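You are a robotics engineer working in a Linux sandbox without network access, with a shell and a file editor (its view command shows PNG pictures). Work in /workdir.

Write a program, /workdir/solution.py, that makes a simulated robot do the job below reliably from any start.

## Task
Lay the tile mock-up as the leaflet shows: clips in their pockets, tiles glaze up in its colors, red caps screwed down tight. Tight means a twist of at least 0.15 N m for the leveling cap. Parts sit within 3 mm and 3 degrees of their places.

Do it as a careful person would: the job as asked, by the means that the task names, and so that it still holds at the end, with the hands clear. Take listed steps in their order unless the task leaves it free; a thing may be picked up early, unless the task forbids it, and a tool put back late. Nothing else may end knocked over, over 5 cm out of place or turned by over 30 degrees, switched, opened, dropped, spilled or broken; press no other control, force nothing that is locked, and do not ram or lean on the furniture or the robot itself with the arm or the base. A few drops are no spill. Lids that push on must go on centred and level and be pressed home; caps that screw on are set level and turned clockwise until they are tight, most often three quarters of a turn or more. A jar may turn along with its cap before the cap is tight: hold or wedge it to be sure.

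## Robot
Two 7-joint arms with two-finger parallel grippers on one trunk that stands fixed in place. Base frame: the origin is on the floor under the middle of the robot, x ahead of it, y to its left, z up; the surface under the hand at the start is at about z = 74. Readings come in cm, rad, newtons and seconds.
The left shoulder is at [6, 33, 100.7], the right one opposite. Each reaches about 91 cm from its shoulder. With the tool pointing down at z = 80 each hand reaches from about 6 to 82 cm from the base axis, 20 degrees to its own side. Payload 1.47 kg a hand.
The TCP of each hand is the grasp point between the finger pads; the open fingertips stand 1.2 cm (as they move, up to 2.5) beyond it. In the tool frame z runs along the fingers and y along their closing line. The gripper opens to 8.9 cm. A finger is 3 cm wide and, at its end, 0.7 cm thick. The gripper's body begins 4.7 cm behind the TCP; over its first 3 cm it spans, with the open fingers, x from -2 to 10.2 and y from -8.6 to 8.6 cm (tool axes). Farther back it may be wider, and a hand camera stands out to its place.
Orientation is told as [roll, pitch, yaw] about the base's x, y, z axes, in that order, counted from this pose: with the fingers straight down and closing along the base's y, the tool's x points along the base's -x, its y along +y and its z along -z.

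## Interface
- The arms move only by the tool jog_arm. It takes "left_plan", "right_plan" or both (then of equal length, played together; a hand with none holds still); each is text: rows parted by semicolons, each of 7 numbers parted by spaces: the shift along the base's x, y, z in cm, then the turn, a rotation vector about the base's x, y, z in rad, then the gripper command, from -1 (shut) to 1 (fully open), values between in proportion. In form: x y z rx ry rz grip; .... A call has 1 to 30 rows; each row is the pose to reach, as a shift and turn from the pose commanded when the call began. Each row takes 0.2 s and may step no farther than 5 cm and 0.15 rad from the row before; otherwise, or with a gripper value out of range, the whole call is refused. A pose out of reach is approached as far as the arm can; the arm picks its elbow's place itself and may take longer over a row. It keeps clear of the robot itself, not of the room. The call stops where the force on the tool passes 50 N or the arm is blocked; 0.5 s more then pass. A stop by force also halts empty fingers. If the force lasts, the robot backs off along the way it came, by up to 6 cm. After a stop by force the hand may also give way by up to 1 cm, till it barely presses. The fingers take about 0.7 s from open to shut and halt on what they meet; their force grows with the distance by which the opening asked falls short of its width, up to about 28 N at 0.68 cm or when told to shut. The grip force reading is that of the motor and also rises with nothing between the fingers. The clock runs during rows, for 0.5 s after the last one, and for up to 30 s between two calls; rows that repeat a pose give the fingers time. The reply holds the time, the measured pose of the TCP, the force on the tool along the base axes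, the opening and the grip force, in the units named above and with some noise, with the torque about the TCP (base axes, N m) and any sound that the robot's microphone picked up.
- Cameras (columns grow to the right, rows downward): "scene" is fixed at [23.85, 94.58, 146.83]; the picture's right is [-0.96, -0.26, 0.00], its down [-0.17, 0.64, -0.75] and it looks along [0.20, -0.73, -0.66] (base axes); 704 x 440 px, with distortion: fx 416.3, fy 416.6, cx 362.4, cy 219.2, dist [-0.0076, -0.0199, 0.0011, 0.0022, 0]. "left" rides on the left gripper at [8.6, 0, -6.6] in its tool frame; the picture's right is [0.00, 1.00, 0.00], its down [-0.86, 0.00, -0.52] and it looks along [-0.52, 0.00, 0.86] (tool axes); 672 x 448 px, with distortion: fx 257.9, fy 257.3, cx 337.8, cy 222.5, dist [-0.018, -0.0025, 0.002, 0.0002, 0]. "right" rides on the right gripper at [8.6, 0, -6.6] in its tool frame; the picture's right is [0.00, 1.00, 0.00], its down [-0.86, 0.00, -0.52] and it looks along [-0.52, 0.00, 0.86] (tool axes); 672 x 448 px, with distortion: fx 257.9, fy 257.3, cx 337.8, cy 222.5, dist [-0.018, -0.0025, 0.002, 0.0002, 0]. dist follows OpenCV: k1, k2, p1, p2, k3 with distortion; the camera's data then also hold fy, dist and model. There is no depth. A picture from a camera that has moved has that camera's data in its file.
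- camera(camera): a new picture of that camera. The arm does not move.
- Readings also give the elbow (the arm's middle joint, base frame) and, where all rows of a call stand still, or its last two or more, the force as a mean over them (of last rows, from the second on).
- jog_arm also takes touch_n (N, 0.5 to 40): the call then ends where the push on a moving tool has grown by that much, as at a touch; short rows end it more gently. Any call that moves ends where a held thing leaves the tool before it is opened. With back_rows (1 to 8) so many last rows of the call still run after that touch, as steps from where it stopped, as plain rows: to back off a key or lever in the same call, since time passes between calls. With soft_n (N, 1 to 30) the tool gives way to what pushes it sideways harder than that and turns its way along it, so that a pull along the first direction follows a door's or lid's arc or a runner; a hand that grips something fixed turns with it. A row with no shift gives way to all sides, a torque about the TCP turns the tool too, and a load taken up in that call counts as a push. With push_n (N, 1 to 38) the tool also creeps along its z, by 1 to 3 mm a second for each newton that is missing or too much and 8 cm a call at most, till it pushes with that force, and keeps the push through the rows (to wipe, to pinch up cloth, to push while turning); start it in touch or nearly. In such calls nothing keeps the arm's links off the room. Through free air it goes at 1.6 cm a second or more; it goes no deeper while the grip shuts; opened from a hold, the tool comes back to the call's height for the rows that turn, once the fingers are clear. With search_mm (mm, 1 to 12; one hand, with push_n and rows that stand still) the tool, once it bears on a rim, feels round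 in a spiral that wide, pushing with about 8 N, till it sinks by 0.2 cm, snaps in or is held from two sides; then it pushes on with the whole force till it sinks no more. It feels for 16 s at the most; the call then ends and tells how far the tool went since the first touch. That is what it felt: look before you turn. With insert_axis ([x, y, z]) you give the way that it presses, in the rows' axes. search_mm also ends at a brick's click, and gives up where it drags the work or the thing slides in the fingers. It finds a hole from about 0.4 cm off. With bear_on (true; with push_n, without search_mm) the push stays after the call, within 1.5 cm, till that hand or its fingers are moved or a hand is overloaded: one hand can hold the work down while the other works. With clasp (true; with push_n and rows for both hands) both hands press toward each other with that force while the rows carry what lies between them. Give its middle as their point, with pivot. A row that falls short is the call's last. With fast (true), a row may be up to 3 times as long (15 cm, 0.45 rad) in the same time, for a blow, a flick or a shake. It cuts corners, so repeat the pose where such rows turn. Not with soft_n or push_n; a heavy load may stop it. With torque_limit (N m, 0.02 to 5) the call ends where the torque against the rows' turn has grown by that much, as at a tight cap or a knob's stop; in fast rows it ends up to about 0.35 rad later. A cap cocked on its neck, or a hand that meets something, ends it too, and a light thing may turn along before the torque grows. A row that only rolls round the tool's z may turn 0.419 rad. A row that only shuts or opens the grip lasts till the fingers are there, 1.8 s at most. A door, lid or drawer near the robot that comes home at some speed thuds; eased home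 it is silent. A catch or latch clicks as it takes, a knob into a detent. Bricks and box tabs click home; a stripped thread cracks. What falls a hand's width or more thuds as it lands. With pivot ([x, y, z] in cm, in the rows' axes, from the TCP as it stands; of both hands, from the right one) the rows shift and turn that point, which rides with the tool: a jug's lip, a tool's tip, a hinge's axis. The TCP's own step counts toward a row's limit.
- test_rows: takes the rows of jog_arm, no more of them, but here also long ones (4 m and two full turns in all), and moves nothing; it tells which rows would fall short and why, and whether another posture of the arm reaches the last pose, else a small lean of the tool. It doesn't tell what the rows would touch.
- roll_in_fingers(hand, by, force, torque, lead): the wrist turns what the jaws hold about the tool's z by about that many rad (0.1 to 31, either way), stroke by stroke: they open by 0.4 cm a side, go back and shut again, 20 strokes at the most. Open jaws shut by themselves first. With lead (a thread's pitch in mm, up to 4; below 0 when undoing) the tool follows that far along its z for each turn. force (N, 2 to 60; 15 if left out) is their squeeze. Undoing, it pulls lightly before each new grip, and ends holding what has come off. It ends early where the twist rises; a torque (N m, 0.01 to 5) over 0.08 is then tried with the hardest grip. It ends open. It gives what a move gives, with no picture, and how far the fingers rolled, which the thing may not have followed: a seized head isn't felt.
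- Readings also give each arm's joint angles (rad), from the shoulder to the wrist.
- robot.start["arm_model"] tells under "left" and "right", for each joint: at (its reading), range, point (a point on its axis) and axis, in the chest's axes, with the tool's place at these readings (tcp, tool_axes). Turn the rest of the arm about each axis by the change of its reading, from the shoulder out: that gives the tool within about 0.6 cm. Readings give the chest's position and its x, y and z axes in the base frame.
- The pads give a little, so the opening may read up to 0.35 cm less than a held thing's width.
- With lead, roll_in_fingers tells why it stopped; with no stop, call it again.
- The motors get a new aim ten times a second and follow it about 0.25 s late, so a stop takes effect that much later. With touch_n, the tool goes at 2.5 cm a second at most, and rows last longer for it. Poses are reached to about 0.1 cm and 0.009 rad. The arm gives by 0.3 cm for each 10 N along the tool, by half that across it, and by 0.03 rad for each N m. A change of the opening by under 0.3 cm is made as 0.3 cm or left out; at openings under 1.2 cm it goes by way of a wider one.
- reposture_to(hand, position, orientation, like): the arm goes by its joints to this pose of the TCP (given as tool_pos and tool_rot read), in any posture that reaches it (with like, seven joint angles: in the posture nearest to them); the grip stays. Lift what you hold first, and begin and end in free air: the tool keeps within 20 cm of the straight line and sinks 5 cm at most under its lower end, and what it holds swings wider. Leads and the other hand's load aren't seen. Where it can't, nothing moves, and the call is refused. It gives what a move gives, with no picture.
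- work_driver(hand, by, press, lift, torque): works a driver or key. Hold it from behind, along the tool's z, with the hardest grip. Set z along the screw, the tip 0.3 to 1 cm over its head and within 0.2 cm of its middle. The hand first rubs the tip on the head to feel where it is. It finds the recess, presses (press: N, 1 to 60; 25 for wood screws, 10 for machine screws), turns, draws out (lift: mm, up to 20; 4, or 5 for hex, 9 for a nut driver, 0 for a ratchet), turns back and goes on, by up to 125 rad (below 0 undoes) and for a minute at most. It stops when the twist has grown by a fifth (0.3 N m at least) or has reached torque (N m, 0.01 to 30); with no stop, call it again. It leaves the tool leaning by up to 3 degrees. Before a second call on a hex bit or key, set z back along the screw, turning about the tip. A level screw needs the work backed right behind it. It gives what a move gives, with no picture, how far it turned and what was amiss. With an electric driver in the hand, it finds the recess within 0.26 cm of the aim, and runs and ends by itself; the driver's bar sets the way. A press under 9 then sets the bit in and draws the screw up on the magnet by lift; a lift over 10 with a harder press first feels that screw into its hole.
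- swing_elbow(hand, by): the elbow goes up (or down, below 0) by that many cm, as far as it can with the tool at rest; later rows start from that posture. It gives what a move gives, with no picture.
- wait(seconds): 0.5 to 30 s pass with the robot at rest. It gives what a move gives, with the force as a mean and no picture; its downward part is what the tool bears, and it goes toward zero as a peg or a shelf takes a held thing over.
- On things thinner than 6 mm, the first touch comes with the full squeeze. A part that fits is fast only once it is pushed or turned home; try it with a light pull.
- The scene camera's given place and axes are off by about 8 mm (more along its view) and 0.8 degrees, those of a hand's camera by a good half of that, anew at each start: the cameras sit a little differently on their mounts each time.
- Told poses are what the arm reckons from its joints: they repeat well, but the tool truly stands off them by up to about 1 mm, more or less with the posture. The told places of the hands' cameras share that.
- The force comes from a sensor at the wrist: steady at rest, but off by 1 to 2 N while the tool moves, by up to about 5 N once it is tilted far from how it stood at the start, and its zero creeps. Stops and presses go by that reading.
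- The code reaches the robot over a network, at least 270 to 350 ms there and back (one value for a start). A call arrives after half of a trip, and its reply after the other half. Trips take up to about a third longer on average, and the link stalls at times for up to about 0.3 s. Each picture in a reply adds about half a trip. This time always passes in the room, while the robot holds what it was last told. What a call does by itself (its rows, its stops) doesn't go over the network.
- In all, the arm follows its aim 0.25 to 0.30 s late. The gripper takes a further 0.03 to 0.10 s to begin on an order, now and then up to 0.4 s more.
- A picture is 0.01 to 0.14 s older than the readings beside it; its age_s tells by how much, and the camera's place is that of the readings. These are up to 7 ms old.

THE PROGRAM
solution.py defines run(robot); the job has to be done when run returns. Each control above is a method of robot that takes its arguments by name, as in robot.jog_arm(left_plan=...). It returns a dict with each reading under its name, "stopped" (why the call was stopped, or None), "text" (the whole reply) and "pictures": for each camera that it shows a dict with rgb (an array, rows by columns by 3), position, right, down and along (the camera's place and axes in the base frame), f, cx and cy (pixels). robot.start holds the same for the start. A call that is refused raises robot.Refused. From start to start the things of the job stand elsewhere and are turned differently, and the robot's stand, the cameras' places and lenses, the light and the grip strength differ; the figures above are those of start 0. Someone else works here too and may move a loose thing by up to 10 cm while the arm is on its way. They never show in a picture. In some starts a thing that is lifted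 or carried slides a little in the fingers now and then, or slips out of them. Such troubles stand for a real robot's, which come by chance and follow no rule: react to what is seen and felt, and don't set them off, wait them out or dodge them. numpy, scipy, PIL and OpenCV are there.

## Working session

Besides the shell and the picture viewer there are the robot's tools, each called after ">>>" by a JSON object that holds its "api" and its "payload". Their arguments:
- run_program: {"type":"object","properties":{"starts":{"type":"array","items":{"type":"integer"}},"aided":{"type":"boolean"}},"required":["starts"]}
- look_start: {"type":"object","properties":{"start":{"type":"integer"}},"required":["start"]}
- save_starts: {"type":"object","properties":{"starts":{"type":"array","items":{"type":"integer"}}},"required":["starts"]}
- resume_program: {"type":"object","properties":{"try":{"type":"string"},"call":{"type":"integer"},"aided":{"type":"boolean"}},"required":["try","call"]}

Start 0 reads:
clock: 0.0
left_tool_pos: [44.75, 11.81, 101.48]
left_tool_rot: [0.0, 0.0, 0.0]
left_force: [0.0, 0.0, 0.0]
left_moment: [0.0, 0.0, 0.0]
left_width: 8.89
left_gripper_force: 0.1
left_joint angles: [0.714, -0.122, -0.202, 2.035, -0.026, 1.227, -2.62]
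left_elbow: [7.81, 32.79, 130.42]
right_tool_pos: [39.77, -23.65, 104.47]
right_tool_rot: [-0.002, -0.002, 0.0]
right_force: [0.0, 0.0, 0.0]
right_moment: [0.0, 0.0, 0.0]
right_width: 8.89
right_gripper_force: 0.1
right_joint angles: [1.325, -0.688, -0.777, 2.215, -0.466, 1.47, -2.416]
right_elbow: [5.7, -49.09, 125.73]
chest position: [0.01, 0.03, 100.7]
chest axes: [[1.0, 0.0, 0.0], [0.0, 1.0, 0.0], [0.0, 0.0, 1.0]]
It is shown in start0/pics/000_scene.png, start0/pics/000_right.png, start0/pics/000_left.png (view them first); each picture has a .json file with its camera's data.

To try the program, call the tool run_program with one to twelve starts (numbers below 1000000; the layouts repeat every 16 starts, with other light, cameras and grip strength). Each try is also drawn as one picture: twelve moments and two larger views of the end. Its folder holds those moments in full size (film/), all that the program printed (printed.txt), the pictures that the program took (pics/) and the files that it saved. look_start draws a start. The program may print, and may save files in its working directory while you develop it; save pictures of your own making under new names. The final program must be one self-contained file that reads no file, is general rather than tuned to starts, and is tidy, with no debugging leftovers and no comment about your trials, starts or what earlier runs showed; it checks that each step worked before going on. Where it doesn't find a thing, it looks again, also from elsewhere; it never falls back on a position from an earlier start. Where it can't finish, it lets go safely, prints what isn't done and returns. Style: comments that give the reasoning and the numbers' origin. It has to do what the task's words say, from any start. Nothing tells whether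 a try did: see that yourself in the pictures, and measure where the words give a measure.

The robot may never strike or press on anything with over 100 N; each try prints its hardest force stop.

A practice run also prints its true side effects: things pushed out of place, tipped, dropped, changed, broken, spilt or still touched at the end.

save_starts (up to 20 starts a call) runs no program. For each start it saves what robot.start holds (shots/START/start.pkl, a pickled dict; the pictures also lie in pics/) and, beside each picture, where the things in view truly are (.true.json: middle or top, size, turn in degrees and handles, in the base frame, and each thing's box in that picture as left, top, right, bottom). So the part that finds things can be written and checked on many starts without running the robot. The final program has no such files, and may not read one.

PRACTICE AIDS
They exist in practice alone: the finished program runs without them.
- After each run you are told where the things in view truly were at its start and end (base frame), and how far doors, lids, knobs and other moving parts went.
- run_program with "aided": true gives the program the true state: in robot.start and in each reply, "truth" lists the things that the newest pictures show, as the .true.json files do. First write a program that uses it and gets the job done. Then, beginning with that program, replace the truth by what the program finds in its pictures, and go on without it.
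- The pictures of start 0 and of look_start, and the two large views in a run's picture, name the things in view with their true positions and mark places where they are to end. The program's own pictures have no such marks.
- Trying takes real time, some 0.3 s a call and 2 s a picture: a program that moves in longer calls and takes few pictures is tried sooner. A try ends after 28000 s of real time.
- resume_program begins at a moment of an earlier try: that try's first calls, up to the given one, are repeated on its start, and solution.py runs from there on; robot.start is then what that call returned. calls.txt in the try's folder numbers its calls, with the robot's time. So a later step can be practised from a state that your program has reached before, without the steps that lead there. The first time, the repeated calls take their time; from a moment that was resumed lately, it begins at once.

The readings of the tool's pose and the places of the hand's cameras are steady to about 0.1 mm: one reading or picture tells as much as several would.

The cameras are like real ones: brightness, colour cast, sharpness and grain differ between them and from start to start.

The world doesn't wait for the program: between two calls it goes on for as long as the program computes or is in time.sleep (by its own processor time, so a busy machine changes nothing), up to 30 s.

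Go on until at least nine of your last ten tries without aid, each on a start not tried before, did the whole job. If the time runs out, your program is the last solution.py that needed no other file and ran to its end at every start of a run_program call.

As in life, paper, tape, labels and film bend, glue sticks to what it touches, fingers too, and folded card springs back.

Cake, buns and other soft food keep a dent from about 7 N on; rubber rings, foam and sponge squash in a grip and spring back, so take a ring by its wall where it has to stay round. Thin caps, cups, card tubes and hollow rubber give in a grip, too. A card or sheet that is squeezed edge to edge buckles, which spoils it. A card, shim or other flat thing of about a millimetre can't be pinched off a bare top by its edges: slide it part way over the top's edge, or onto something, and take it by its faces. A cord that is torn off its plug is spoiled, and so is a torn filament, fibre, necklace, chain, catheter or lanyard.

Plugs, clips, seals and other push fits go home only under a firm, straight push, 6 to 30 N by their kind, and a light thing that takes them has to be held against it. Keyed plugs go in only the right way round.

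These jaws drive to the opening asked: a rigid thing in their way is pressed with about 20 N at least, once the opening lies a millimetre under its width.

```bash
cd /workdir; ls -laR . | head -50; cat start0/pics/*.json; nproc; free -g; python3 -c "import cv2, scipy, numpy; print(cv2.__version__, scipy.__version__, numpy.__version__)"
```

```text
.:
total 16
drwxr-xr-x  4 agent agent 4096 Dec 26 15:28 .
drwxr-xr-x 22 root  root  4096 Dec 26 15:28 ..
drwxr-xr-x  2 agent agent 4096 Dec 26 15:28 pics
drwxr-xr-x  3 agent agent 4096 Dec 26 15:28 start0

./pics:
total 8
drwxr-xr-x 2 agent agent 4096 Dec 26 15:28 .
drwxr-xr-x 4 agent agent 4096 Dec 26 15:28 ..

./start0:
total 12
drwxr-xr-x 3 agent agent 4096 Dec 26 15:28 .
drwxr-xr-x 4 agent agent 4096 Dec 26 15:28 ..
drwxr-xr-x 2 agent agent 4096 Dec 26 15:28 pics

./start0/pics:
total 1304
drwxr-xr-x 2 agent agent   4096 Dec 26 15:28 .
drwxr-xr-x 3 agent agent   4096 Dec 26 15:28 ..
-rw-r--r-- 1 agent agent    270 Jan  1  1970 000_left.json
-rw-r--r-- 1 agent agent 473470 Jan  1  1970 000_left.png
-rw-r--r-- 1 agent agent    273 Jan  1  1970 000_right.json
-rw-r--r-- 1 agent agent 409127 Jan  1  1970 000_right.png
-rw-r--r-- 1 agent agent    276 Jan  1  1970 000_scene.json
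-rw-r--r-- 1 agent agent 428504 Jan  1  1970 000_scene.png
{"position": [36.12, 11.83, 108.04], "right": [-0.0008, 1.0, -0.0006], "down": [0.8557, 0.001, 0.5175], "along": [0.5175, -0.0001, -0.8557], "f": 257.9, "cx": 337.8, "cy": 222.5, "fy": 257.3, "dist": [-0.018, -0.0025, 0.002, 0.0002, 0], "model": "radial", "age_s": 0.04}{"position": [31.06, -23.67, 111.05], "right": [-0.0009, 1.0, -0.0016], "down": [0.8554, 0.0016, 0.5179], "along": [0.5179, -0.0009, -0.8554], "f": 257.9, "cx": 337.8, "cy": 222.5, "fy": 257.3, "dist": [-0.018, -0.0025, 0.002, 0.0002, 0], "model": "radial", "age_s": 0.018}{"position": [23.85, 94.58, 146.83], "right": [-0.9648, -0.2629, 0.0], "down": [-0.1731, 0.6354, -0.7525], "along": [0.1978, -0.7261, -0.6586], "f": 416.3, "cx": 362.4, "cy": 219.2, "fy": 416.6, "dist": [-0.0076, -0.0199, 0.0011, 0.0022, 0], "model": "radial", "age_s": 0.019}2
               total        used        free      shared  buff/cache   available
Mem:               3           0           3           0           0           3
Swap:              0           0           0
4.12.0 1.16.1 2.3.5
```

View /workdir/start0/pics/000_scene.png

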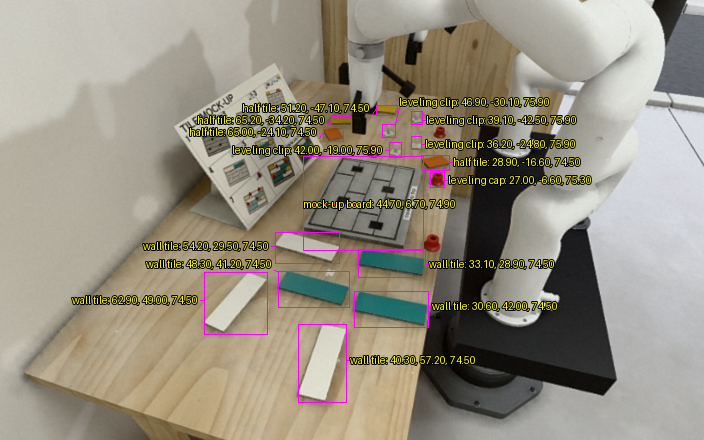

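View /workdir/start0/pics/000_right.png

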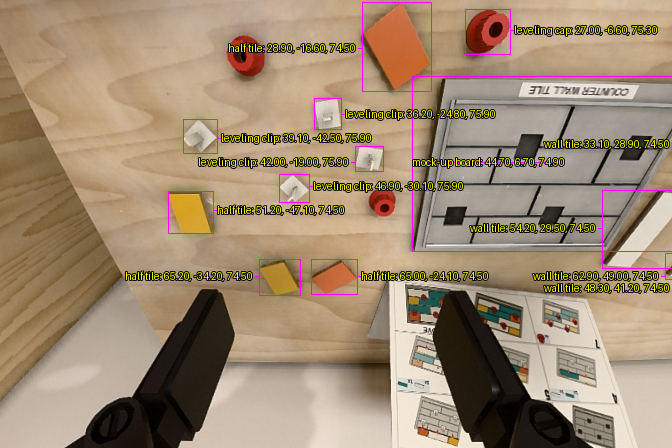

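View /workdir/start0/pics/000_left.png

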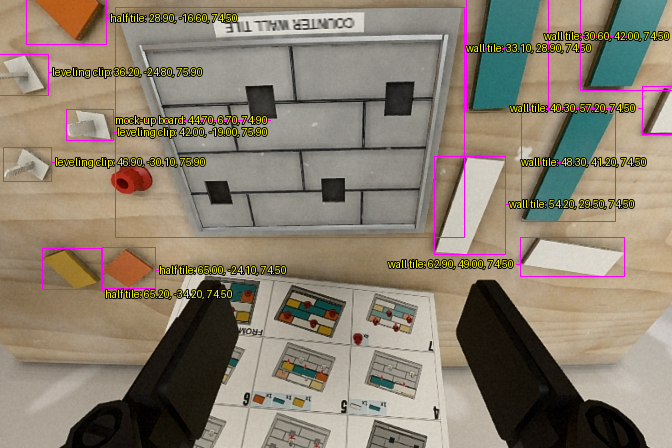

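>>> {"api": "save_starts", "payload": {"starts": [0,1,2,3,4,5,6,7,8,9,10,11,12,13,14,15]}}

```text
shots/0: start.pkl, pics/000_scene.true.json, pics/000_right.true.json, pics/000_left.true.json
shots/1: start.pkl, pics/000_scene.true.json, pics/000_right.true.json, pics/000_left.true.json
shots/2: start.pkl, pics/000_scene.true.json, pics/000_right.true.json, pics/000_left.true.json
shots/3: start.pkl, pics/000_scene.true.json, pics/000_right.true.json, pics/000_left.true.json
shots/4: start.pkl, pics/000_scene.true.json, pics/000_right.true.json, pics/000_left.true.json
shots/5: start.pkl, pics/000_scene.true.json, pics/000_right.true.json, pics/000_left.true.json
shots/6: start.pkl, pics/000_scene.true.json, pics/000_right.true.json, pics/000_left.true.json
shots/7: start.pkl, pics/000_scene.true.json, pics/000_right.true.json, pics/000_left.true.json
shots/8: start.pkl, pics/000_scene.true.json, pics/000_right.true.json, pics/000_left.true.json
shots/9: start.pkl, pics/000_scene.true.json, pics/000_right.true.json, pics/000_left.true.json
shots/10: start.pkl, pics/000_scene.true.json, pics/000_right.true.json, pics/000_left.true.json
shots/11: start.pkl, pics/000_scene.true.json, pics/000_right.true.json, pics/000_left.true.json
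shots/12: start.pkl, pics/000_scene.true.json, pics/000_right.true.json, pics/000_left.true.json
shots/13: start.pkl, pics/000_scene.true.json, pics/000_right.true.json, pics/000_left.true.json
shots/14: start.pkl, pics/000_scene.true.json, pics/000_right.true.json, pics/000_left.true.json
shots/15: start.pkl, pics/000_scene.true.json, pics/000_right.true.json, pics/000_left.true.json
```

>>> {"api": "look_start", "payload": {"start": 1}}

```text
clock: 0.0
left_tool_pos: [42.2, 19.02, 105.93]
left_tool_rot: [0.0, 0.0, 0.0]
left_force: [0.0, 0.0, 0.0]
left_moment: [0.0, 0.0, 0.0]
left_width: 8.88
left_gripper_force: 0.0
left_joint angles: [0.674, -0.323, -0.26, 2.091, -0.084, 1.363, -2.697]
left_elbow: [3.4, 36.81, 130.09]
right_tool_pos: [41.44, -20.59, 103.77]
right_tool_rot: [0.0, 0.0, -0.002]
right_force: [0.0, 0.0, 0.0]
right_moment: [0.0, 0.0, 0.0]
right_width: 8.88
right_gripper_force: 0.0
right_joint angles: [1.401, -0.579, -0.834, 2.168, -0.424, 1.405, -2.41]
right_elbow: [7.59, -46.6, 127.11]
chest position: [-0.01, -0.0, 100.7]
chest axes: [[1.0, 0.0, 0.0], [0.0, 1.0, 0.0], [0.0, 0.0, 1.0]]
pictures: runs/002_start1/pics/000_scene.png, runs/002_start1/pics/000_right.png, runs/002_start1/pics/000_left.png
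```

```bash
cd /workdir; ls shots/0 shots/0/pics; cat shots/0/pics/000_scene.true.json; echo; cat shots/0/pics/000_left.true.json; echo;  cat shots/0/pics/000_right.true.json; python3 -c "
import pickle
s=pickle.load(open('shots/0/start.pkl','rb'))
for k,v in s.items():
    if k=='pictures':
        for c,p in v.items(): print(c,{a:b for a,b in p.items() if a!='rgb'})
    else: print(k,':',v)
"
```

```text
shots/0:
pics
start.pkl

shots/0/pics:
000_left.json
000_left.png
000_left.true.json
000_right.json
000_right.png
000_right.true.json
000_scene.json
000_scene.png
000_scene.true.json
{"time_s": 0.0, "things": [{"name": "mock-up board", "centre": [44.7, 6.7, 74.9], "size": [34.0, 26.2, 1.8], "yaw": -89.0, "tilt": 0, "foot_top_z": [74.0, 75.8], "box": [303, 156, 423, 250]}, {"name": "half tile", "centre": [51.2, -47.1, 74.5], "size": [7.2, 5.0, 1.0], "yaw": 1.0, "tilt": 0, "foot_top_z": [74.0, 75.0], "box": [376, 105, 397, 115]}, {"name": "wall tile", "centre": [62.9, 49.0, 74.5], "size": [15.0, 5.0, 1.0], "yaw": -100.0, "tilt": 0, "foot_top_z": [74.0, 75.0], "box": [204, 272, 267, 334]}, {"name": "half tile", "centre": [28.9, -16.6, 74.5], "size": [7.2, 5.0, 1.0], "yaw": -144.0, "tilt": 0, "foot_top_z": [74.0, 75.0], "box": [421, 155, 449, 170]}, {"name": "wall tile", "centre": [54.2, 29.5, 74.5], "size": [15.0, 5.0, 1.0], "yaw": -5.0, "tilt": 0, "foot_top_z": [74.0, 75.0], "box": [275, 232, 339, 263]}, {"name": "wall tile", "centre": [48.3, 41.2, 74.5], "size": [15.0, 5.0, 1.0], "yaw": -3.0, "tilt": 0, "foot_top_z": [74.0, 75.0], "box": [278, 271, 349, 307]}, {"name": "half tile", "centre": [65.0, -24.1, 74.5], "size": [7.2, 5.0, 1.0], "yaw": -54.0, "tilt": 0, "foot_top_z": [74.0, 75.0], "box": [323, 127, 343, 141]}, {"name": "wall tile", "centre": [33.1, 28.9, 74.5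], "size": [15.0, 5.0, 1.0], "yaw": 3.0, "tilt": 0, "foot_top_z": [74.0, 75.0], "box": [358, 249, 425, 277]}, {"name": "half tile", "centre": [65.2, -34.2, 74.5], "size": [7.2, 5.0, 1.0], "yaw": -161.0, "tilt": 0, "foot_top_z": [74.0, 75.0], "box": [331, 116, 351, 125]}, {"name": "wall tile", "centre": [30.6, 42.0, 74.5], "size": [15.0, 5.0, 1.0], "yaw": -178.0, "tilt": 0, "foot_top_z": [74.0, 75.0], "box": [354, 291, 428, 327]}, {"name": "wall tile", "centre": [40.3, 57.2, 74.5], "size": [15.0, 5.0, 1.0], "yaw": 92.0, "tilt": 0, "foot_top_z": [74.0, 75.0], "box": [298, 324, 346, 402]}, {"name": "leveling clip", "centre": [42.0, -19.0, 75.9], "size": [3.0, 3.4, 3.9], "yaw": 171.0, "tilt": 0, "foot_top_z": [74.0, 77.9], "box": [389, 142, 401, 157]}, {"name": "leveling clip", "centre": [36.2, -24.8, 75.9], "size": [3.0, 3.4, 3.9], "yaw": 99.0, "tilt": 0, "foot_top_z": [74.0, 77.9], "box": [411, 136, 421, 149]}, {"name": "leveling clip", "centre": [39.1, -42.5, 75.9], "size": [3.0, 3.4, 3.9], "yaw": -143.0, "tilt": 0, "foot_top_z": [74.0, 77.9], "box": [411, 111, 422, 124]}, {"name": "leveling clip", "centre": [46.9, -30.1, 75.9], "size": [3.0, 3.4, 3.9], "yaw": -48.0, "tilt": 0, "foot_top_z": [74.0, 77.9], "box": [382, 124, 395, 137]}, {"name": "leveling cap", "centre": [27.0, -6.6, 75.3], "size": [4.2, 4.0, 2.7], "yaw": 161.0, "tilt": 0, "foot_top_z": [74.0, 76.7], "box": [430, 172, 444, 187]}]}
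{"time_s": 0.0, "things": [{"name": "mock-up board", "centre": [44.7, 6.7, 74.9], "size": [34.0, 26.2, 1.8], "yaw": -89.0, "tilt": 0, "foot_top_z": [74.0, 75.8], "box": [115, 7, 464, 237]}, {"name": "half tile", "centre": [51.2, -47.1, 74.5], "size": [7.2, 5.0, 1.0], "yaw": 1.0, "tilt": 0, "foot_top_z": [74.0, 75.0]}, {"name": "wall tile", "centre": [62.9, 49.0, 74.5], "size": [15.0, 5.0, 1.0], "yaw": -100.0, "tilt": 0, "foot_top_z": [74.0, 75.0], "box": [520, 237, 624, 276]}, {"name": "half tile", "centre": [28.9, -16.6, 74.5], "size": [7.2, 5.0, 1.0], "yaw": -144.0, "tilt": 0, "foot_top_z": [74.0, 75.0], "box": [26, -10, 106, 44]}, {"name": "wall tile", "centre": [54.2, 29.5, 74.5], "size": [15.0, 5.0, 1.0], "yaw": -5.0, "tilt": 0, "foot_top_z": [74.0, 75.0], "box": [434, 156, 505, 254]}, {"name": "wall tile", "centre": [48.3, 41.2, 74.5], "size": [15.0, 5.0, 1.0], "yaw": -3.0, "tilt": 0, "foot_top_z": [74.0, 75.0], "box": [521, 108, 615, 221]}, {"name": "half tile", "centre": [65.0, -24.1, 74.5], "size": [7.2, 5.0, 1.0], "yaw": -54.0, "tilt": 0, "foot_top_z": [74.0, 75.0], "box": [102, 247, 155, 288]}, {"name": "wall tile", "centre": [33.1, 28.9, 74.5], "size": [15.0, 5.0, 1.0], "yaw": 3.0, "tilt": 0, "foot_top_z": [74.0, 75.0], "box": [466, -15, 548, 111]}, {"name": "half tile", "centre": [65.2, -34.2, 74.5], "size": [7.2, 5.0, 1.0], "yaw": -161.0, "tilt": 0, "foot_top_z": [74.0, 75.0], "box": [42, 248, 101, 289]}, {"name": "wall tile", "centre": [30.6, 42.0, 74.5], "size": [15.0, 5.0, 1.0], "yaw": -178.0, "tilt": 0, "foot_top_z": [74.0, 75.0], "box": [580, -10, 675, 90]}, {"name": "wall tile", "centre": [40.3, 57.2, 74.5], "size": [15.0, 5.0, 1.0], "yaw": 92.0, "tilt": 0, "foot_top_z": [74.0, 75.0], "box": [642, 86, 687, 134]}, {"name": "leveling clip", "centre": [42.0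, -19.0, 75.9], "size": [3.0, 3.4, 3.9], "yaw": 171.0, "tilt": 0, "foot_top_z": [74.0, 77.9], "box": [66, 109, 113, 140]}, {"name": "leveling clip", "centre": [36.2, -24.8, 75.9], "size": [3.0, 3.4, 3.9], "yaw": 99.0, "tilt": 0, "foot_top_z": [74.0, 77.9], "box": [-9, 54, 48, 95]}, {"name": "leveling clip", "centre": [39.1, -42.5, 75.9], "size": [3.0, 3.4, 3.9], "yaw": -143.0, "tilt": 0, "foot_top_z": [74.0, 77.9]}, {"name": "leveling clip", "centre": [46.9, -30.1, 75.9], "size": [3.0, 3.4, 3.9], "yaw": -48.0, "tilt": 0, "foot_top_z": [74.0, 77.9], "box": [3, 147, 51, 181]}, {"name": "leveling cap", "centre": [27.0, -6.6, 75.3], "size": [4.2, 4.0, 2.7], "yaw": 161.0, "tilt": 0, "foot_top_z": [74.0, 76.7]}]}
{"time_s": 0.0, "things": [{"name": "mock-up board", "centre": [44.7, 6.7, 74.9], "size": [34.0, 26.2, 1.8], "yaw": -89.0, "tilt": 0, "foot_top_z": [74.0, 75.8], "box": [412, 76, 689, 251]}, {"name": "half tile", "centre": [51.2, -47.1, 74.5], "size": [7.2, 5.0, 1.0], "yaw": 1.0, "tilt": 0, "foot_top_z": [74.0, 75.0], "box": [168, 191, 213, 233]}, {"name": "wall tile", "centre": [62.9, 49.0, 74.5], "size": [15.0, 5.0, 1.0], "yaw": -100.0, "tilt": 0, "foot_top_z": [74.0, 75.0], "box": [665, 253, 689, 279]}, {"name": "half tile", "centre": [28.9, -16.6, 74.5], "size": [7.2, 5.0, 1.0], "yaw": -144.0, "tilt": 0, "foot_top_z": [74.0, 75.0], "box": [362, 2, 431, 91]}, {"name": "wall tile", "centre": [54.2, 29.5, 74.5], "size": [15.0, 5.0, 1.0], "yaw": -5.0, "tilt": 0, "foot_top_z": [74.0, 75.0], "box": [602, 190, 689, 268]}, {"name": "wall tile", "centre": [48.3, 41.2, 74.5], "size": [15.0, 5.0, 1.0], "yaw": -3.0, "tilt": 0, "foot_top_z": [74.0, 75.0], "box": [681, 228, 689, 241]}, {"name": "half tile", "centre": [65.0, -24.1, 74.5], "size": [7.2, 5.0, 1.0], "yaw": -54.0, "tilt":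 0, "foot_top_z": [74.0, 75.0], "box": [311, 259, 357, 294]}, {"name": "wall tile", "centre": [33.1, 28.9, 74.5], "size": [15.0, 5.0, 1.0], "yaw": 3.0, "tilt": 0, "foot_top_z": [74.0, 75.0], "box": [676, 136, 688, 157]}, {"name": "half tile", "centre": [65.2, -34.2, 74.5], "size": [7.2, 5.0, 1.0], "yaw": -161.0, "tilt": 0, "foot_top_z": [74.0, 75.0], "box": [259, 259, 300, 295]}, {"name": "wall tile", "centre": [30.6, 42.0, 74.5], "size": [15.0, 5.0, 1.0], "yaw": -178.0, "tilt": 0, "foot_top_z": [74.0, 75.0]}, {"name": "wall tile", "centre": [40.3, 57.2, 74.5], "size": [15.0, 5.0, 1.0], "yaw": 92.0, "tilt": 0, "foot_top_z": [74.0, 75.0]}, {"name": "leveling clip", "centre": [42.0, -19.0, 75.9], "size": [3.0, 3.4, 3.9], "yaw": 171.0, "tilt": 0, "foot_top_z": [74.0, 77.9], "box": [355, 146, 383, 171]}, {"name": "leveling clip", "centre": [36.2, -24.8, 75.9], "size": [3.0, 3.4, 3.9], "yaw": 99.0, "tilt": 0, "foot_top_z": [74.0, 77.9], "box": [314, 98, 341, 129]}, {"name": "leveling clip", "centre": [39.1, -42.5, 75.9], "size": [3.0, 3.4, 3.9], "yaw": -143.0, "tilt": 0, "foot_top_z": [74.0, 77.9], "box": [183, 119, 217, 153]}, {"name": "leveling clip", "centre": [46.9, -30.1, 75.9], "size": [3.0, 3.4, 3.9], "yaw": -48.0, "tilt": 0, "foot_top_z": [74.0, 77.9], "box": [279, 174, 309, 202]}, {"name": "leveling cap", "centre": [27.0, -6.6, 75.3], "size": [4.2, 4.0, 2.7], "yaw": 161.0, "tilt": 0, "foot_top_z": [74.0, 76.7], "box": [465, 9, 510, 54]}]}stopped : None
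text : clock: 0.0
left_tool_pos: [44.75, 11.81, 101.48]
left_tool_rot: [0.0, 0.0, 0.0]
left_force: [0.0, 0.0, 0.0]
left_moment: [0.0, 0.0, 0.0]
left_width: 8.89
left_gripper_force: 0.1
left_joint angles: [0.714, -0.122, -0.202, 2.035, -0.026, 1.227, -2.62]
left_elbow: [7.81, 32.79, 130.42]
right_tool_pos: [39.77, -23.65, 104.47]
right_tool_rot: [-0.002, -0.002, 0.0]
right_force: [0.0, 0.0, 0.0]
right_moment: [0.0, 0.0, 0.0]
right_width: 8.89
right_gripper_force: 0.1
right_joint angles: [1.325, -0.688, -0.777, 2.215, -0.466, 1.47, -2.416]
right_elbow: [5.7, -49.09, 125.73]
chest position: [0.01, 0.03, 100.7]
chest axes: [[1.0, 0.0, 0.0], [0.0, 1.0, 0.0], [0.0, 0.0, 1.0]]
clock : 0.0
left_tool_pos : [44.75, 11.81, 101.48]
left_tool_rot : [0.0, 0.0, 0.0]
left_force : [0.0, 0.0, 0.0]
left_moment : [0.0, 0.0, 0.0]
left_width : 8.89
left_gripper_force : 0.1
left_joint angles : [0.714, -0.122, -0.202, 2.035, -0.026, 1.227, -2.62]
left_elbow : [7.81, 32.79, 130.42]
right_tool_pos : [39.77, -23.65, 104.47]
right_tool_rot : [-0.002, -0.002, 0.0]
right_force : [0.0, 0.0, 0.0]
right_moment : [0.0, 0.0, 0.0]
right_width : 8.89
right_gripper_force : 0.1
right_joint angles : [1.325, -0.688, -0.777, 2.215, -0.466, 1.47, -2.416]
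right_elbow : [5.7, -49.09, 125.73]
chest position : [0.01, 0.03, 100.7]
chest axes : [[1.0, 0.0, 0.0], [0.0, 1.0, 0.0], [0.0, 0.0, 1.0]]
scene {'position': array([ 23.85,  94.58, 146.83]), 'right': array([-0.9648, -0.2629,  0.    ]), 'down': array([-0.1731,  0.6354, -0.7525]), 'along': array([ 0.1978, -0.7261, -0.6586]), 'f': 416.3, 'cx': 362.4, 'cy': 219.2, 'fy': 416.6, 'dist': array([-0.0076, -0.0199,  0.0011,  0.0022,  0.    ]), 'model': 'radial', 'age_s': 0.019}
right {'position': array([ 31.06, -23.67, 111.05]), 'right': array([-9.0e-04,  1.0e+00, -1.6e-03]), 'down': array([0.8554, 0.0016, 0.5179]), 'along': array([ 0.5179, -0.0009, -0.8554]), 'f': 257.9, 'cx': 337.8, 'cy': 222.5, 'fy': 257.3, 'dist': array([-0.018 , -0.0025,  0.002 ,  0.0002,  0.    ]), 'model': 'radial', 'age_s': 0.018}
left {'position': array([ 36.12,  11.83, 108.04]), 'right': array([-8.e-04,  1.e+00, -6.e-04]), 'down': array([0.8557, 0.001 , 0.5175]), 'along': array([ 5.175e-01, -1.000e-04, -8.557e-01]), 'f': 257.9, 'cx': 337.8, 'cy': 222.5, 'fy': 257.3, 'dist': array([-0.018 , -0.0025,  0.002 ,  0.0002,  0.    ]), 'model': 'radial', 'age_s': 0.04}
arm_model : {'left': {'at': [0.71314, -0.1227, -0.20176, 2.03453, -0.02618, 1.22732, -2.62009], 'range': [[-3.05433, 3.05433], [-2.02458, 2.05949], [-3.05433, 3.05433], [-0.05236, 3.15905], [-3.05433, 3.05433], [-1.65806, 3.10669], [-3.05433, 3.05433]], 'point': [[6.0, 33.0, 0.0], [6.0, 33.0, 0.0], [3.29, 35.35, 29.08], [7.84, 32.8, 29.71], [38.16, 15.61, 25.48], [38.16, 15.61, 25.48], [44.75, 11.82, 15.78]], 'axis': [[0.0, 0.0, -1.0], [0.6542, 0.7563, 0.0], [0.0926, -0.0801, -0.9925], [0.4906, 0.8711, -0.0245], [-0.8164, 0.4693, 0.3366], [0.4984, 0.867, 0.0001], [-0.0002, 0.0, 1.0]], 'slides': [False, False, False, False, False, False, False], 'tcp':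 [44.75, 11.82, 0.8], 'tool_axes': [[-1.0, 0.0002, -0.0002], [0.0002, 1.0, 0.0], [0.0002, 0.0, -1.0]]}, 'right': {'at': [1.32383, -0.68801, -0.77632, 2.21412, -0.46513, 1.46939, -2.41588], 'range': [[-3.05433, 3.05433], [-2.02458, 2.05949], [-3.05433, 3.05433], [-0.05236, 3.15905], [-3.05433, 3.05433], [-1.65806, 3.10669], [-3.05433, 3.05433]], 'point': [[6.0, -33.0, 0.0], [6.0, -33.0, 0.0], [1.45, -51.04, 22.63], [5.73, -49.13, 25.01], [34.05, -28.66, 28.46], [34.05, -28.66, 28.46], [39.75, -23.63, 18.76]], 'axis': [[0.0, 0.0, 1.0], [-0.9697, 0.2444, 0.0], [-0.1552, -0.6157, 0.7725], [-0.5596, 0.6992, 0.4449], [0.7445, 0.66, -0.1009], [-0.6635, 0.7482, -0.0015], [0.0013, -0.0009, -1.0]], 'slides': [False, False, False, False, False, False, False], 'tcp': [39.77, -23.64, 3.78], 'tool_axes': [[-1.0, 0.0002, -0.0013], [0.0002, 1.0, -0.0009], [0.0013, -0.0009, -1.0]]}}
```

View /workdir/runs/002_start1/pics/000_scene.png

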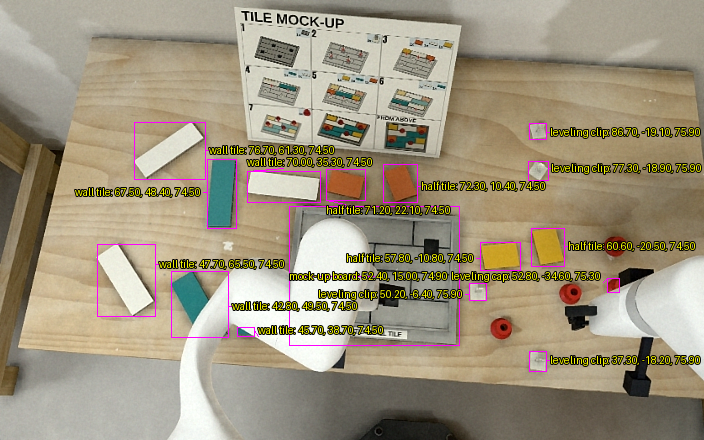

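View /workdir/runs/002_start1/pics/000_left.png

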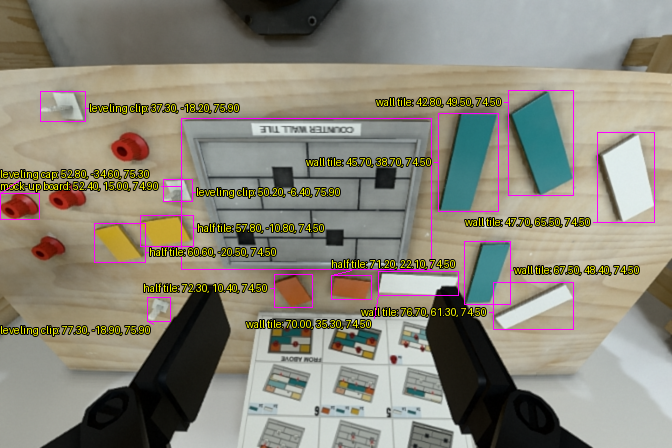

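```bash
cd /workdir; mkdir -p v; cat > mont.py <<'E'
import sys,cv2,numpy as np
def mont(files,cols,out,scale=1.0):
    ims=[cv2.imread(f) if isinstance(f,str) else f for f in files]
    ims=[cv2.resize(i,None,fx=scale,fy=scale,interpolation=cv2.INTER_CUBIC if scale>1 else cv2.INTER_AREA) for i in ims]
    h=max(i.shape[0] for i in ims);w=max(i.shape[1] for i in ims)
    rows=(len(ims)+cols-1)//cols
    M=np.zeros((rows*h,cols*w,3),np.uint8)
    for k,i in enumerate(ims):
        M[k//cols*h:k//cols*h+i.shape[0],k%cols*w:k%cols*w+i.shape[1]]=i
    cv2.imwrite(out,M)
if __name__=='__main__':
    mont(sys.argv[4:],int(sys.argv[2]),sys.argv[1],float(sys.argv[3]))
E
python3 mont.py v/a.png 3 1 $(for i in 0 1 2 3 4 5 6 7 8; do echo shots/$i/pics/000_scene.png; done)
python3 mont.py v/b.png 3 1 $(for i in 9 10 11 12 13 14 15; do echo shots/$i/pics/000_scene.png; done)
python3 - <<'E'
import json,pickle
for i in range(16):
    s=pickle.load(open(f'shots/{i}/start.pkl','rb'))
    print('==',i,s['left_tool_pos'],s['right_tool_pos'],s['chest position'],s['pictures']['scene']['position'],s['pictures']['left']['f'],s['pictures']['left']['rgb'].shape,s['pictures']['scene']['rgb'].shape,s['pictures']['scene']['f'])
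    T=json.load(open(f'shots/{i}/pics/000_scene.true.json'))['things']
    d={}
    for t in T: d.setdefault(t['name'],[]).append(t)
    for k,v in d.items(): print('  ',k,v[0]['size'],v[0]['foot_top_z'],[(t['centre'][0],t['centre'][1],int(t['yaw'])) for t in v])
E
```

```text
== 0 [44.75, 11.81, 101.48] [39.77, -23.65, 104.47] [0.01, 0.03, 100.7] [ 23.85  94.58 146.83] 257.9 (448, 672, 3) (440, 704, 3) 416.3
   mock-up board [34.0, 26.2, 1.8] [74.0, 75.8] [(44.7, 6.7, -89)]
   half tile [7.2, 5.0, 1.0] [74.0, 75.0] [(51.2, -47.1, 1), (28.9, -16.6, -144), (65.0, -24.1, -54), (65.2, -34.2, -161)]
   wall tile [15.0, 5.0, 1.0] [74.0, 75.0] [(62.9, 49.0, -100), (54.2, 29.5, -5), (48.3, 41.2, -3), (33.1, 28.9, 3), (30.6, 42.0, -178), (40.3, 57.2, 92)]
   leveling clip [3.0, 3.4, 3.9] [74.0, 77.9] [(42.0, -19.0, 171), (36.2, -24.8, 99), (39.1, -42.5, -143), (46.9, -30.1, -48)]
   leveling cap [4.2, 4.0, 2.7] [74.0, 76.7] [(27.0, -6.6, 161)]
== 1 [42.2, 19.02, 105.93] [41.44, -20.59, 103.77] [-0.01, -0.0, 100.7] [ 27.61  15.02 191.  ] 257.9 (448, 672, 3) (440, 704, 3) 584.5
   mock-up board [34.0, 26.2, 1.8] [74.0, 75.8] [(52.4, 15.0, -90)]
   half tile [7.2, 5.0, 1.0] [74.0, 75.0] [(60.6, -20.5, -167), (71.2, 22.1, -100), (72.3, 10.4, 23), (57.8, -10.8, -80)]
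   wall tile [15.0, 5.0, 1.0] [74.0, 75.0] [(76.7, 61.3, 132), (70.0, 35.3, -93), (42.8, 49.5, 37), (45.7, 38.7, 1), (67.5, 48.4, 4), (47.7, 65.5, -139)]
   leveling clip [3.0, 3.4, 3.9] [74.0, 77.9] [(37.3, -18.2, 86), (86.7, -19.1, -77), (50.2, -6.4, -87), (77.3, -18.9, -122)]
   leveling cap [4.2, 4.0, 2.7] [74.0, 76.7] [(52.8, -34.6, 27)]
== 2 [42.09, 19.23, 102.05] [42.73, -17.85, 107.05] [0.0, -0.0, 100.7] [ 23.83  31.47 189.5 ] 257.9 (448, 672, 3) (440, 704, 3) 456.0
   mock-up board [34.0, 26.2, 1.8] [74.0, 75.8] [(51.2, 8.6, -92)]
   half tile [7.2, 5.0, 1.0] [74.0, 75.0] [(58.6, -29.5, 90), (38.3, -42.3, -166), (54.1, -42.3, -5), (72.6, -18.4, 156)]
   wall tile [15.0, 5.0, 1.0] [74.0, 75.0] [(52.6, 47.4, -82), (60.4, 33.0, 0), (39.5, 42.8, 2), (42.2, 33.7, 14), (67.7, 44.2, -176), (40.5, 55.6, -77)]
   leveling clip [3.0, 3.4, 3.9] [74.0, 77.9] [(47.0, -18.8, 149), (57.0, -17.9, 123), (32.6, -15.1, -160), (69.4, -43.0, 16)]
   leveling cap [4.2, 4.0, 2.7] [74.0, 76.7] [(32.9, -6.8, 26)]
== 3 [44.89, 28.66, 107.37] [42.34, -18.73, 108.47] [0.0, -0.01, 100.7] [ 15.36  88.76 147.08] 257.9 (448, 672, 3) (440, 704, 3) 411.6
   mock-up board [34.0, 26.2, 1.8] [74.0, 75.8] [(47.4, 15.0, -90)]
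   half tile [7.2, 5.0, 1.0] [74.0, 75.0] [(67.2, -10.4, 120), (41.8, -22.0, -134), (64.2, -35.9, -160), (84.5, -14.9, -30)]
   wall tile [15.0, 5.0, 1.0] [74.0, 75.0] [(59.6, 59.8, 44), (59.1, 39.1, -5), (39.1, 48.9, 4), (38.2, 39.6, 12), (66.3, 47.5, 2), (43.0, 63.7, -14)]
   leveling clip [3.0, 3.4, 3.9] [74.0, 77.9] [(43.4, -13.3, -82), (52.5, -20.4, 37), (57.6, -12.4, 63), (65.1, 5.5, -69)]
   leveling cap [4.2, 4.0, 2.7] [74.0, 76.7] [(34.4, -31.9, -147)]
== 4 [43.9, 14.68, 104.46] [41.59, -20.27, 107.48] [0.02, -0.01, 100.7] [ 20.77  35.82 187.64] 257.9 (448, 672, 3) (440, 704, 3) 450.2
   mock-up board [34.0, 26.2, 1.8] [74.0, 75.8] [(51.5, 4.5, 83)]
   half tile [7.2, 5.0, 1.0] [74.0, 75.0] [(55.1, -30.3, -60), (46.1, -20.8, 9), (65.0, -40.3, 69), (56.0, -19.5, 3)]
   wall tile [15.0, 5.0, 1.0] [74.0, 75.0] [(58.3, 58.4, -37), (57.2, 28.3, 0), (40.4, 39.6, -2), (40.1, 30.6, -16), (64.9, 42.9, -42), (39.6, 56.3, -115)]
   leveling clip [3.0, 3.4, 3.9] [74.0, 77.9] [(37.0, -21.4, 137), (65.3, -29.2, 148), (74.9, -13.7, -66), (34.7, -30.2, 80)]
   leveling cap [4.2, 4.0, 2.7] [74.0, 76.7] [(31.8, 9.4, -160)]
== 5 [44.49, 12.72, 100.85] [57.27, -25.88, 99.78] [0.0, 0.0, 100.7] [  7.75  83.38 152.26] 257.9 (448, 672, 3) (440, 704, 3) 445.1
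   mock-up board [34.0, 26.2, 1.8] [74.0, 75.8] [(52.4, 10.0, -90)]
   half tile [7.2, 5.0, 1.0] [74.0, 75.0] [(74.9, -43.9, 153), (60.2, -12.8, 62), (54.0, -22.3, 6), (86.9, -27.4, -64)]
   wall tile [15.0, 5.0, 1.0] [74.0, 75.0] [(66.1, 60.1, 86), (62.4, 33.2, 5), (50.7, 44.0, -5), (42.5, 34.7, -5), (74.8, 44.6, 174), (42.6, 58.0, -83)]
   leveling clip [3.0, 3.4, 3.9] [74.0, 77.9] [(55.2, -36.7, 27), (44.7, -27.7, -14), (41.1, -38.2, 172), (66.7, -20.8, 174)]
   leveling cap [4.2, 4.0, 2.7] [74.0, 76.7] [(38.9, -12.9, 24)]
== 6 [41.19, 21.1, 108.69] [44.69, -67.18, 102.72] [0.0, 0.01, 100.7] [ 19.71 -57.15 182.19] 257.9 (448, 672, 3) (440, 704, 3) 521.4
   mock-up board [34.0, 26.2, 1.8] [74.0, 75.8] [(59.3, 14.7, -88)]
   half tile [7.2, 5.0, 1.0] [74.0, 75.0] [(47.7, -14.3, 16), (82.9, -18.0, 97), (61.9, -36.1, 149), (69.7, -13.4, -152)]
   wall tile [15.0, 5.0, 1.0] [74.0, 75.0] [(62.9, 61.2, -100), (66.5, 41.4, -1), (49.5, 47.4, 12), (49.6, 37.7, -4), (76.5, 55.8, -133), (49.0, 58.9, 21)]
   leveling clip [3.0, 3.4, 3.9] [74.0, 77.9] [(58.0, -9.3, 32), (76.1, -21.9, 144), (49.8, -24.2, 25), (46.3, -7.3, -177)]
   leveling cap [4.2, 4.0, 2.7] [74.0, 76.7] [(42.3, -30.1, -12)]
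== 7 [45.23, 10.14, 101.6] [40.03, -23.19, 103.29] [0.0, 0.01, 100.7] [  7.18 -10.89 189.42] 257.9 (448, 672, 3) (440, 704, 3) 608.2
   mock-up board [34.0, 26.2, 1.8] [74.0, 75.8] [(42.4, 0.0, -90)]
   half tile [7.2, 5.0, 1.0] [74.0, 75.0] [(70.7, -22.8, 87), (41.0, -24.1, -82), (60.1, -29.1, 174), (61.9, 10.8, 167)]
   wall tile [15.0, 5.0, 1.0] [74.0, 75.0] [(54.2, 46.7, 129), (53.9, 25.7, 1), (33.9, 32.9, 1), (33.0, 23.2, 0), (57.6, 34.4, 0), (29.2, 46.5, -94)]
   leveling clip [3.0, 3.4, 3.9] [74.0, 77.9] [(41.8, -49.1, 114), (30.5, -35.7, 2), (52.5, -21.2, 61), (46.6, -42.4, 27)]
   leveling cap [4.2, 4.0, 2.7] [74.0, 76.7] [(25.1, -16.9, 170)]
== 8 [44.69, 12.07, 99.68] [58.27, -31.29, 99.89] [0.01, -0.02, 100.71] [  1.22 133.67 134.65] 257.9 (448, 672, 3) (440, 704, 3) 608.2
   mock-up board [34.0, 26.2, 1.8] [74.0, 75.8] [(43.2, 6.0, -90)]
   half tile [7.2, 5.0, 1.0] [74.0, 75.0] [(61.2, -18.6, -53), (33.1, -19.0, 82), (43.9, -44.1, -108), (41.1, -29.3, 74)]
   wall tile [15.0, 5.0, 1.0] [74.0, 75.0] [(62.2, 57.3, -172), (60.7, 29.3, 8), (39.3, 35.6, -1), (41.6, 28.1, 6), (60.0, 39.7, -14), (41.7, 52.1, 50)]
   leveling clip [3.0, 3.4, 3.9] [74.0, 77.9] [(56.1, -26.8, -12), (66.4, -9.0, 136), (71.5, -46.0, 64), (71.6, -31.8, 122)]
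   leveling cap [4.2, 4.0, 2.7] [74.0, 76.7] [(33.7, -37.7, -89)]
== 9 [44.4, 12.84, 102.55] [43.39, -25.66, 108.32] [-0.01, 0.01, 100.7] [ 34.6   15.87 190.06] 257.9 (448, 672, 3) (440, 704, 3) 557.6
   mock-up board [34.0, 26.2, 1.8] [74.0, 75.8] [(57.2, 0.2, -92)]
   half tile [7.2, 5.0, 1.0] [74.0, 75.0] [(51.9, -36.9, -30), (54.6, -46.2, -12), (58.0, -23.8, 179), (68.8, -23.7, -27)]
   wall tile [15.0, 5.0, 1.0] [74.0, 75.0] [(84.3, 46.8, 176), (70.5, 24.4, -4), (52.4, 35.1, -27), (51.9, 24.1, 5), (78.6, 35.0, -166), (61.7, 50.8, -120)]
   leveling clip [3.0, 3.4, 3.9] [74.0, 77.9] [(63.7, -51.1, 109), (72.5, -49.0, 50), (86.8, -36.0, 124), (70.7, -38.6, 110)]
   leveling cap [4.2, 4.0, 2.7] [74.0, 76.7] [(42.5, -37.9, -176)]
== 10 [42.31, 18.8, 101.0] [43.43, -15.89, 102.71] [-0.02, 0.01, 100.7] [ 29.93  33.   189.53] 257.9 (448, 672, 3) (440, 704, 3) 505.5
   mock-up board [34.0, 26.2, 1.8] [74.0, 75.8] [(55.2, 15.0, -99)]
   half tile [7.2, 5.0, 1.0] [74.0, 75.0] [(77.8, -14.8, 98), (50.4, -10.5, 83), (68.4, -21.4, 56), (62.5, -10.8, 158)]
   wall tile [15.0, 5.0, 1.0] [74.0, 75.0] [(62.6, 61.7, 35), (59.7, 39.9, 3), (45.1, 47.6, -3), (42.7, 39.6, 175), (64.0, 49.4, -14), (48.1, 62.6, -100)]
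   leveling clip [3.0, 3.4, 3.9] [74.0, 77.9] [(56.7, -21.5, -164), (63.1, -32.2, -161), (50.9, -23.2, 144), (44.9, -20.8, 41)]
   leveling cap [4.2, 4.0, 2.7] [74.0, 76.7] [(40.3, -14.0, 79)]
== 11 [40.61, 22.22, 108.71] [38.31, -8.1, 106.92] [0.01, -0.02, 100.69] [  8.77  98.51 140.68] 257.9 (448, 672, 3) (440, 704, 3) 483.1
   mock-up board [34.0, 26.2, 1.8] [74.0, 75.8] [(43.9, 18.2, -88)]
   half tile [7.2, 5.0, 1.0] [74.0, 75.0] [(77.6, -10.3, 14), (67.1, 13.9, 131), (60.3, -12.6, 3), (63.6, -0.8, 74)]
   wall tile [15.0, 5.0, 1.0] [74.0, 75.0] [(78.5, 57.2, -44), (56.9, 41.9, 6), (41.2, 53.2, -1), (37.6, 41.1, 5), (55.9, 58.0, 108), (39.2, 63.8, 155)]
   leveling clip [3.0, 3.4, 3.9] [74.0, 77.9] [(47.6, -16.7, -94), (43.5, -26.8, -80), (35.4, -23.3, 2), (61.6, -29.7, -32)]
   leveling cap [4.2, 4.0, 2.7] [74.0, 76.7] [(29.5, -4.4, -150)]
== 12 [44.71, 11.89, 103.62] [46.67, -28.68, 99.37] [0.0, 0.01, 100.71] [  1.35  73.57 144.38] 257.9 (448, 672, 3) (440, 704, 3) 548.0
   mock-up board [34.0, 26.2, 1.8] [74.0, 75.8] [(59.3, 1.9, 91)]
   half tile [7.2, 5.0, 1.0] [74.0, 75.0] [(65.5, -36.4, -49), (47.7, -45.7, 109), (47.9, -24.3, 72), (77.9, -41.0, -45)]
   wall tile [15.0, 5.0, 1.0] [74.0, 75.0] [(60.8, 46.9, 78), (50.6, 25.2, 4), (42.3, 32.9, -1), (38.3, 6.6, -79), (69.4, 26.1, 10), (43.9, 50.6, -73)]
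   leveling clip [3.0, 3.4, 3.9] [74.0, 77.9] [(65.6, -50.9, 82), (71.3, -26.9, -148), (41.1, -33.0, 112), (79.6, -29.3, -19)]
   leveling cap [4.2, 4.0, 2.7] [74.0, 76.7] [(39.4, -6.0, -35)]
== 13 [44.82, 11.69, 99.29] [54.59, -32.89, 103.4] [-0.01, 0.01, 100.72] [ 34.77  33.01 187.04] 257.9 (448, 672, 3) (440, 704, 3) 399.9
   mock-up board [34.0, 26.2, 1.8] [74.0, 75.8] [(55.1, 9.5, -87)]
   half tile [7.2, 5.0, 1.0] [74.0, 75.0] [(89.4, -22.5, -56), (49.1, -28.7, -153), (74.3, -17.5, -31), (62.8, -15.5, 152)]
   wall tile [15.0, 5.0, 1.0] [74.0, 75.0] [(80.3, 50.2, -79), (67.1, 35.9, -18), (49.8, 42.8, 4), (47.4, 32.1, -1), (77.7, 6.6, 80), (53.7, 58.1, 41)]
   leveling clip [3.0, 3.4, 3.9] [74.0, 77.9] [(62.9, -29.2, 169), (77.7, -41.5, -175), (49.8, -36.5, 59), (77.2, -9.2, 163)]
   leveling cap [4.2, 4.0, 2.7] [74.0, 76.7] [(49.4, -18.6, 44)]
== 14 [44.77, 11.76, 101.23] [38.1, -26.29, 108.84] [-0.02, 0.0, 100.71] [ 29.06  31.04 188.89] 257.9 (448, 672, 3) (440, 704, 3) 440.6
   mock-up board [34.0, 26.2, 1.8] [74.0, 75.8] [(62.1, 9.7, 89)]
   half tile [7.2, 5.0, 1.0] [74.0, 75.0] [(71.7, -21.9, 8), (43.9, -13.9, -174), (85.2, -36.5, 74), (76.0, -40.9, -11)]
   wall tile [15.0, 5.0, 1.0] [74.0, 75.0] [(68.0, 51.5, 0), (79.4, 36.6, 138), (64.0, 39.0, -82), (51.3, 40.1, 94), (65.4, 62.3, 41), (48.5, 59.6, 149)]
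   leveling clip [3.0, 3.4, 3.9] [74.0, 77.9] [(52.2, -29.0, -61), (61.3, -39.3, -144), (62.4, -26.0, 69), (52.9, -35.4, 118)]
   leveling cap [4.2, 4.0, 2.7] [74.0, 76.7] [(53.3, -14.8, 124)]
== 15 [44.01, 14.38, 103.17] [42.29, -26.53, 108.72] [-0.0, 0.0, 100.69] [  2.78  38.98 224.55] 257.9 (448, 672, 3) (440, 704, 3) 603.4
   mock-up board [34.0, 26.2, 1.8] [74.0, 75.8] [(42.4, 10.0, -90)]
   half tile [7.2, 5.0, 1.0] [74.0, 75.0] [(33.5, -42.3, -128), (47.2, -12.5, -3), (47.3, -21.8, 158), (53.2, -32.5, -113)]
   wall tile [15.0, 5.0, 1.0] [74.0, 75.0] [(52.9, 55.4, 42), (51.4, 34.7, 170), (33.9, 41.2, -163), (32.5, 31.3, -2), (56.2, 44.3, -1), (32.2, 61.8, 53)]
   leveling clip [3.0, 3.4, 3.9] [74.0, 77.9] [(59.0, -22.6, 141), (34.3, -15.5, -23), (59.8, -7.3, 12), (39.1, -21.4, -165)]
   leveling cap [4.2, 4.0, 2.7] [74.0, 76.7] [(23.5, -14.4, 116)]
```

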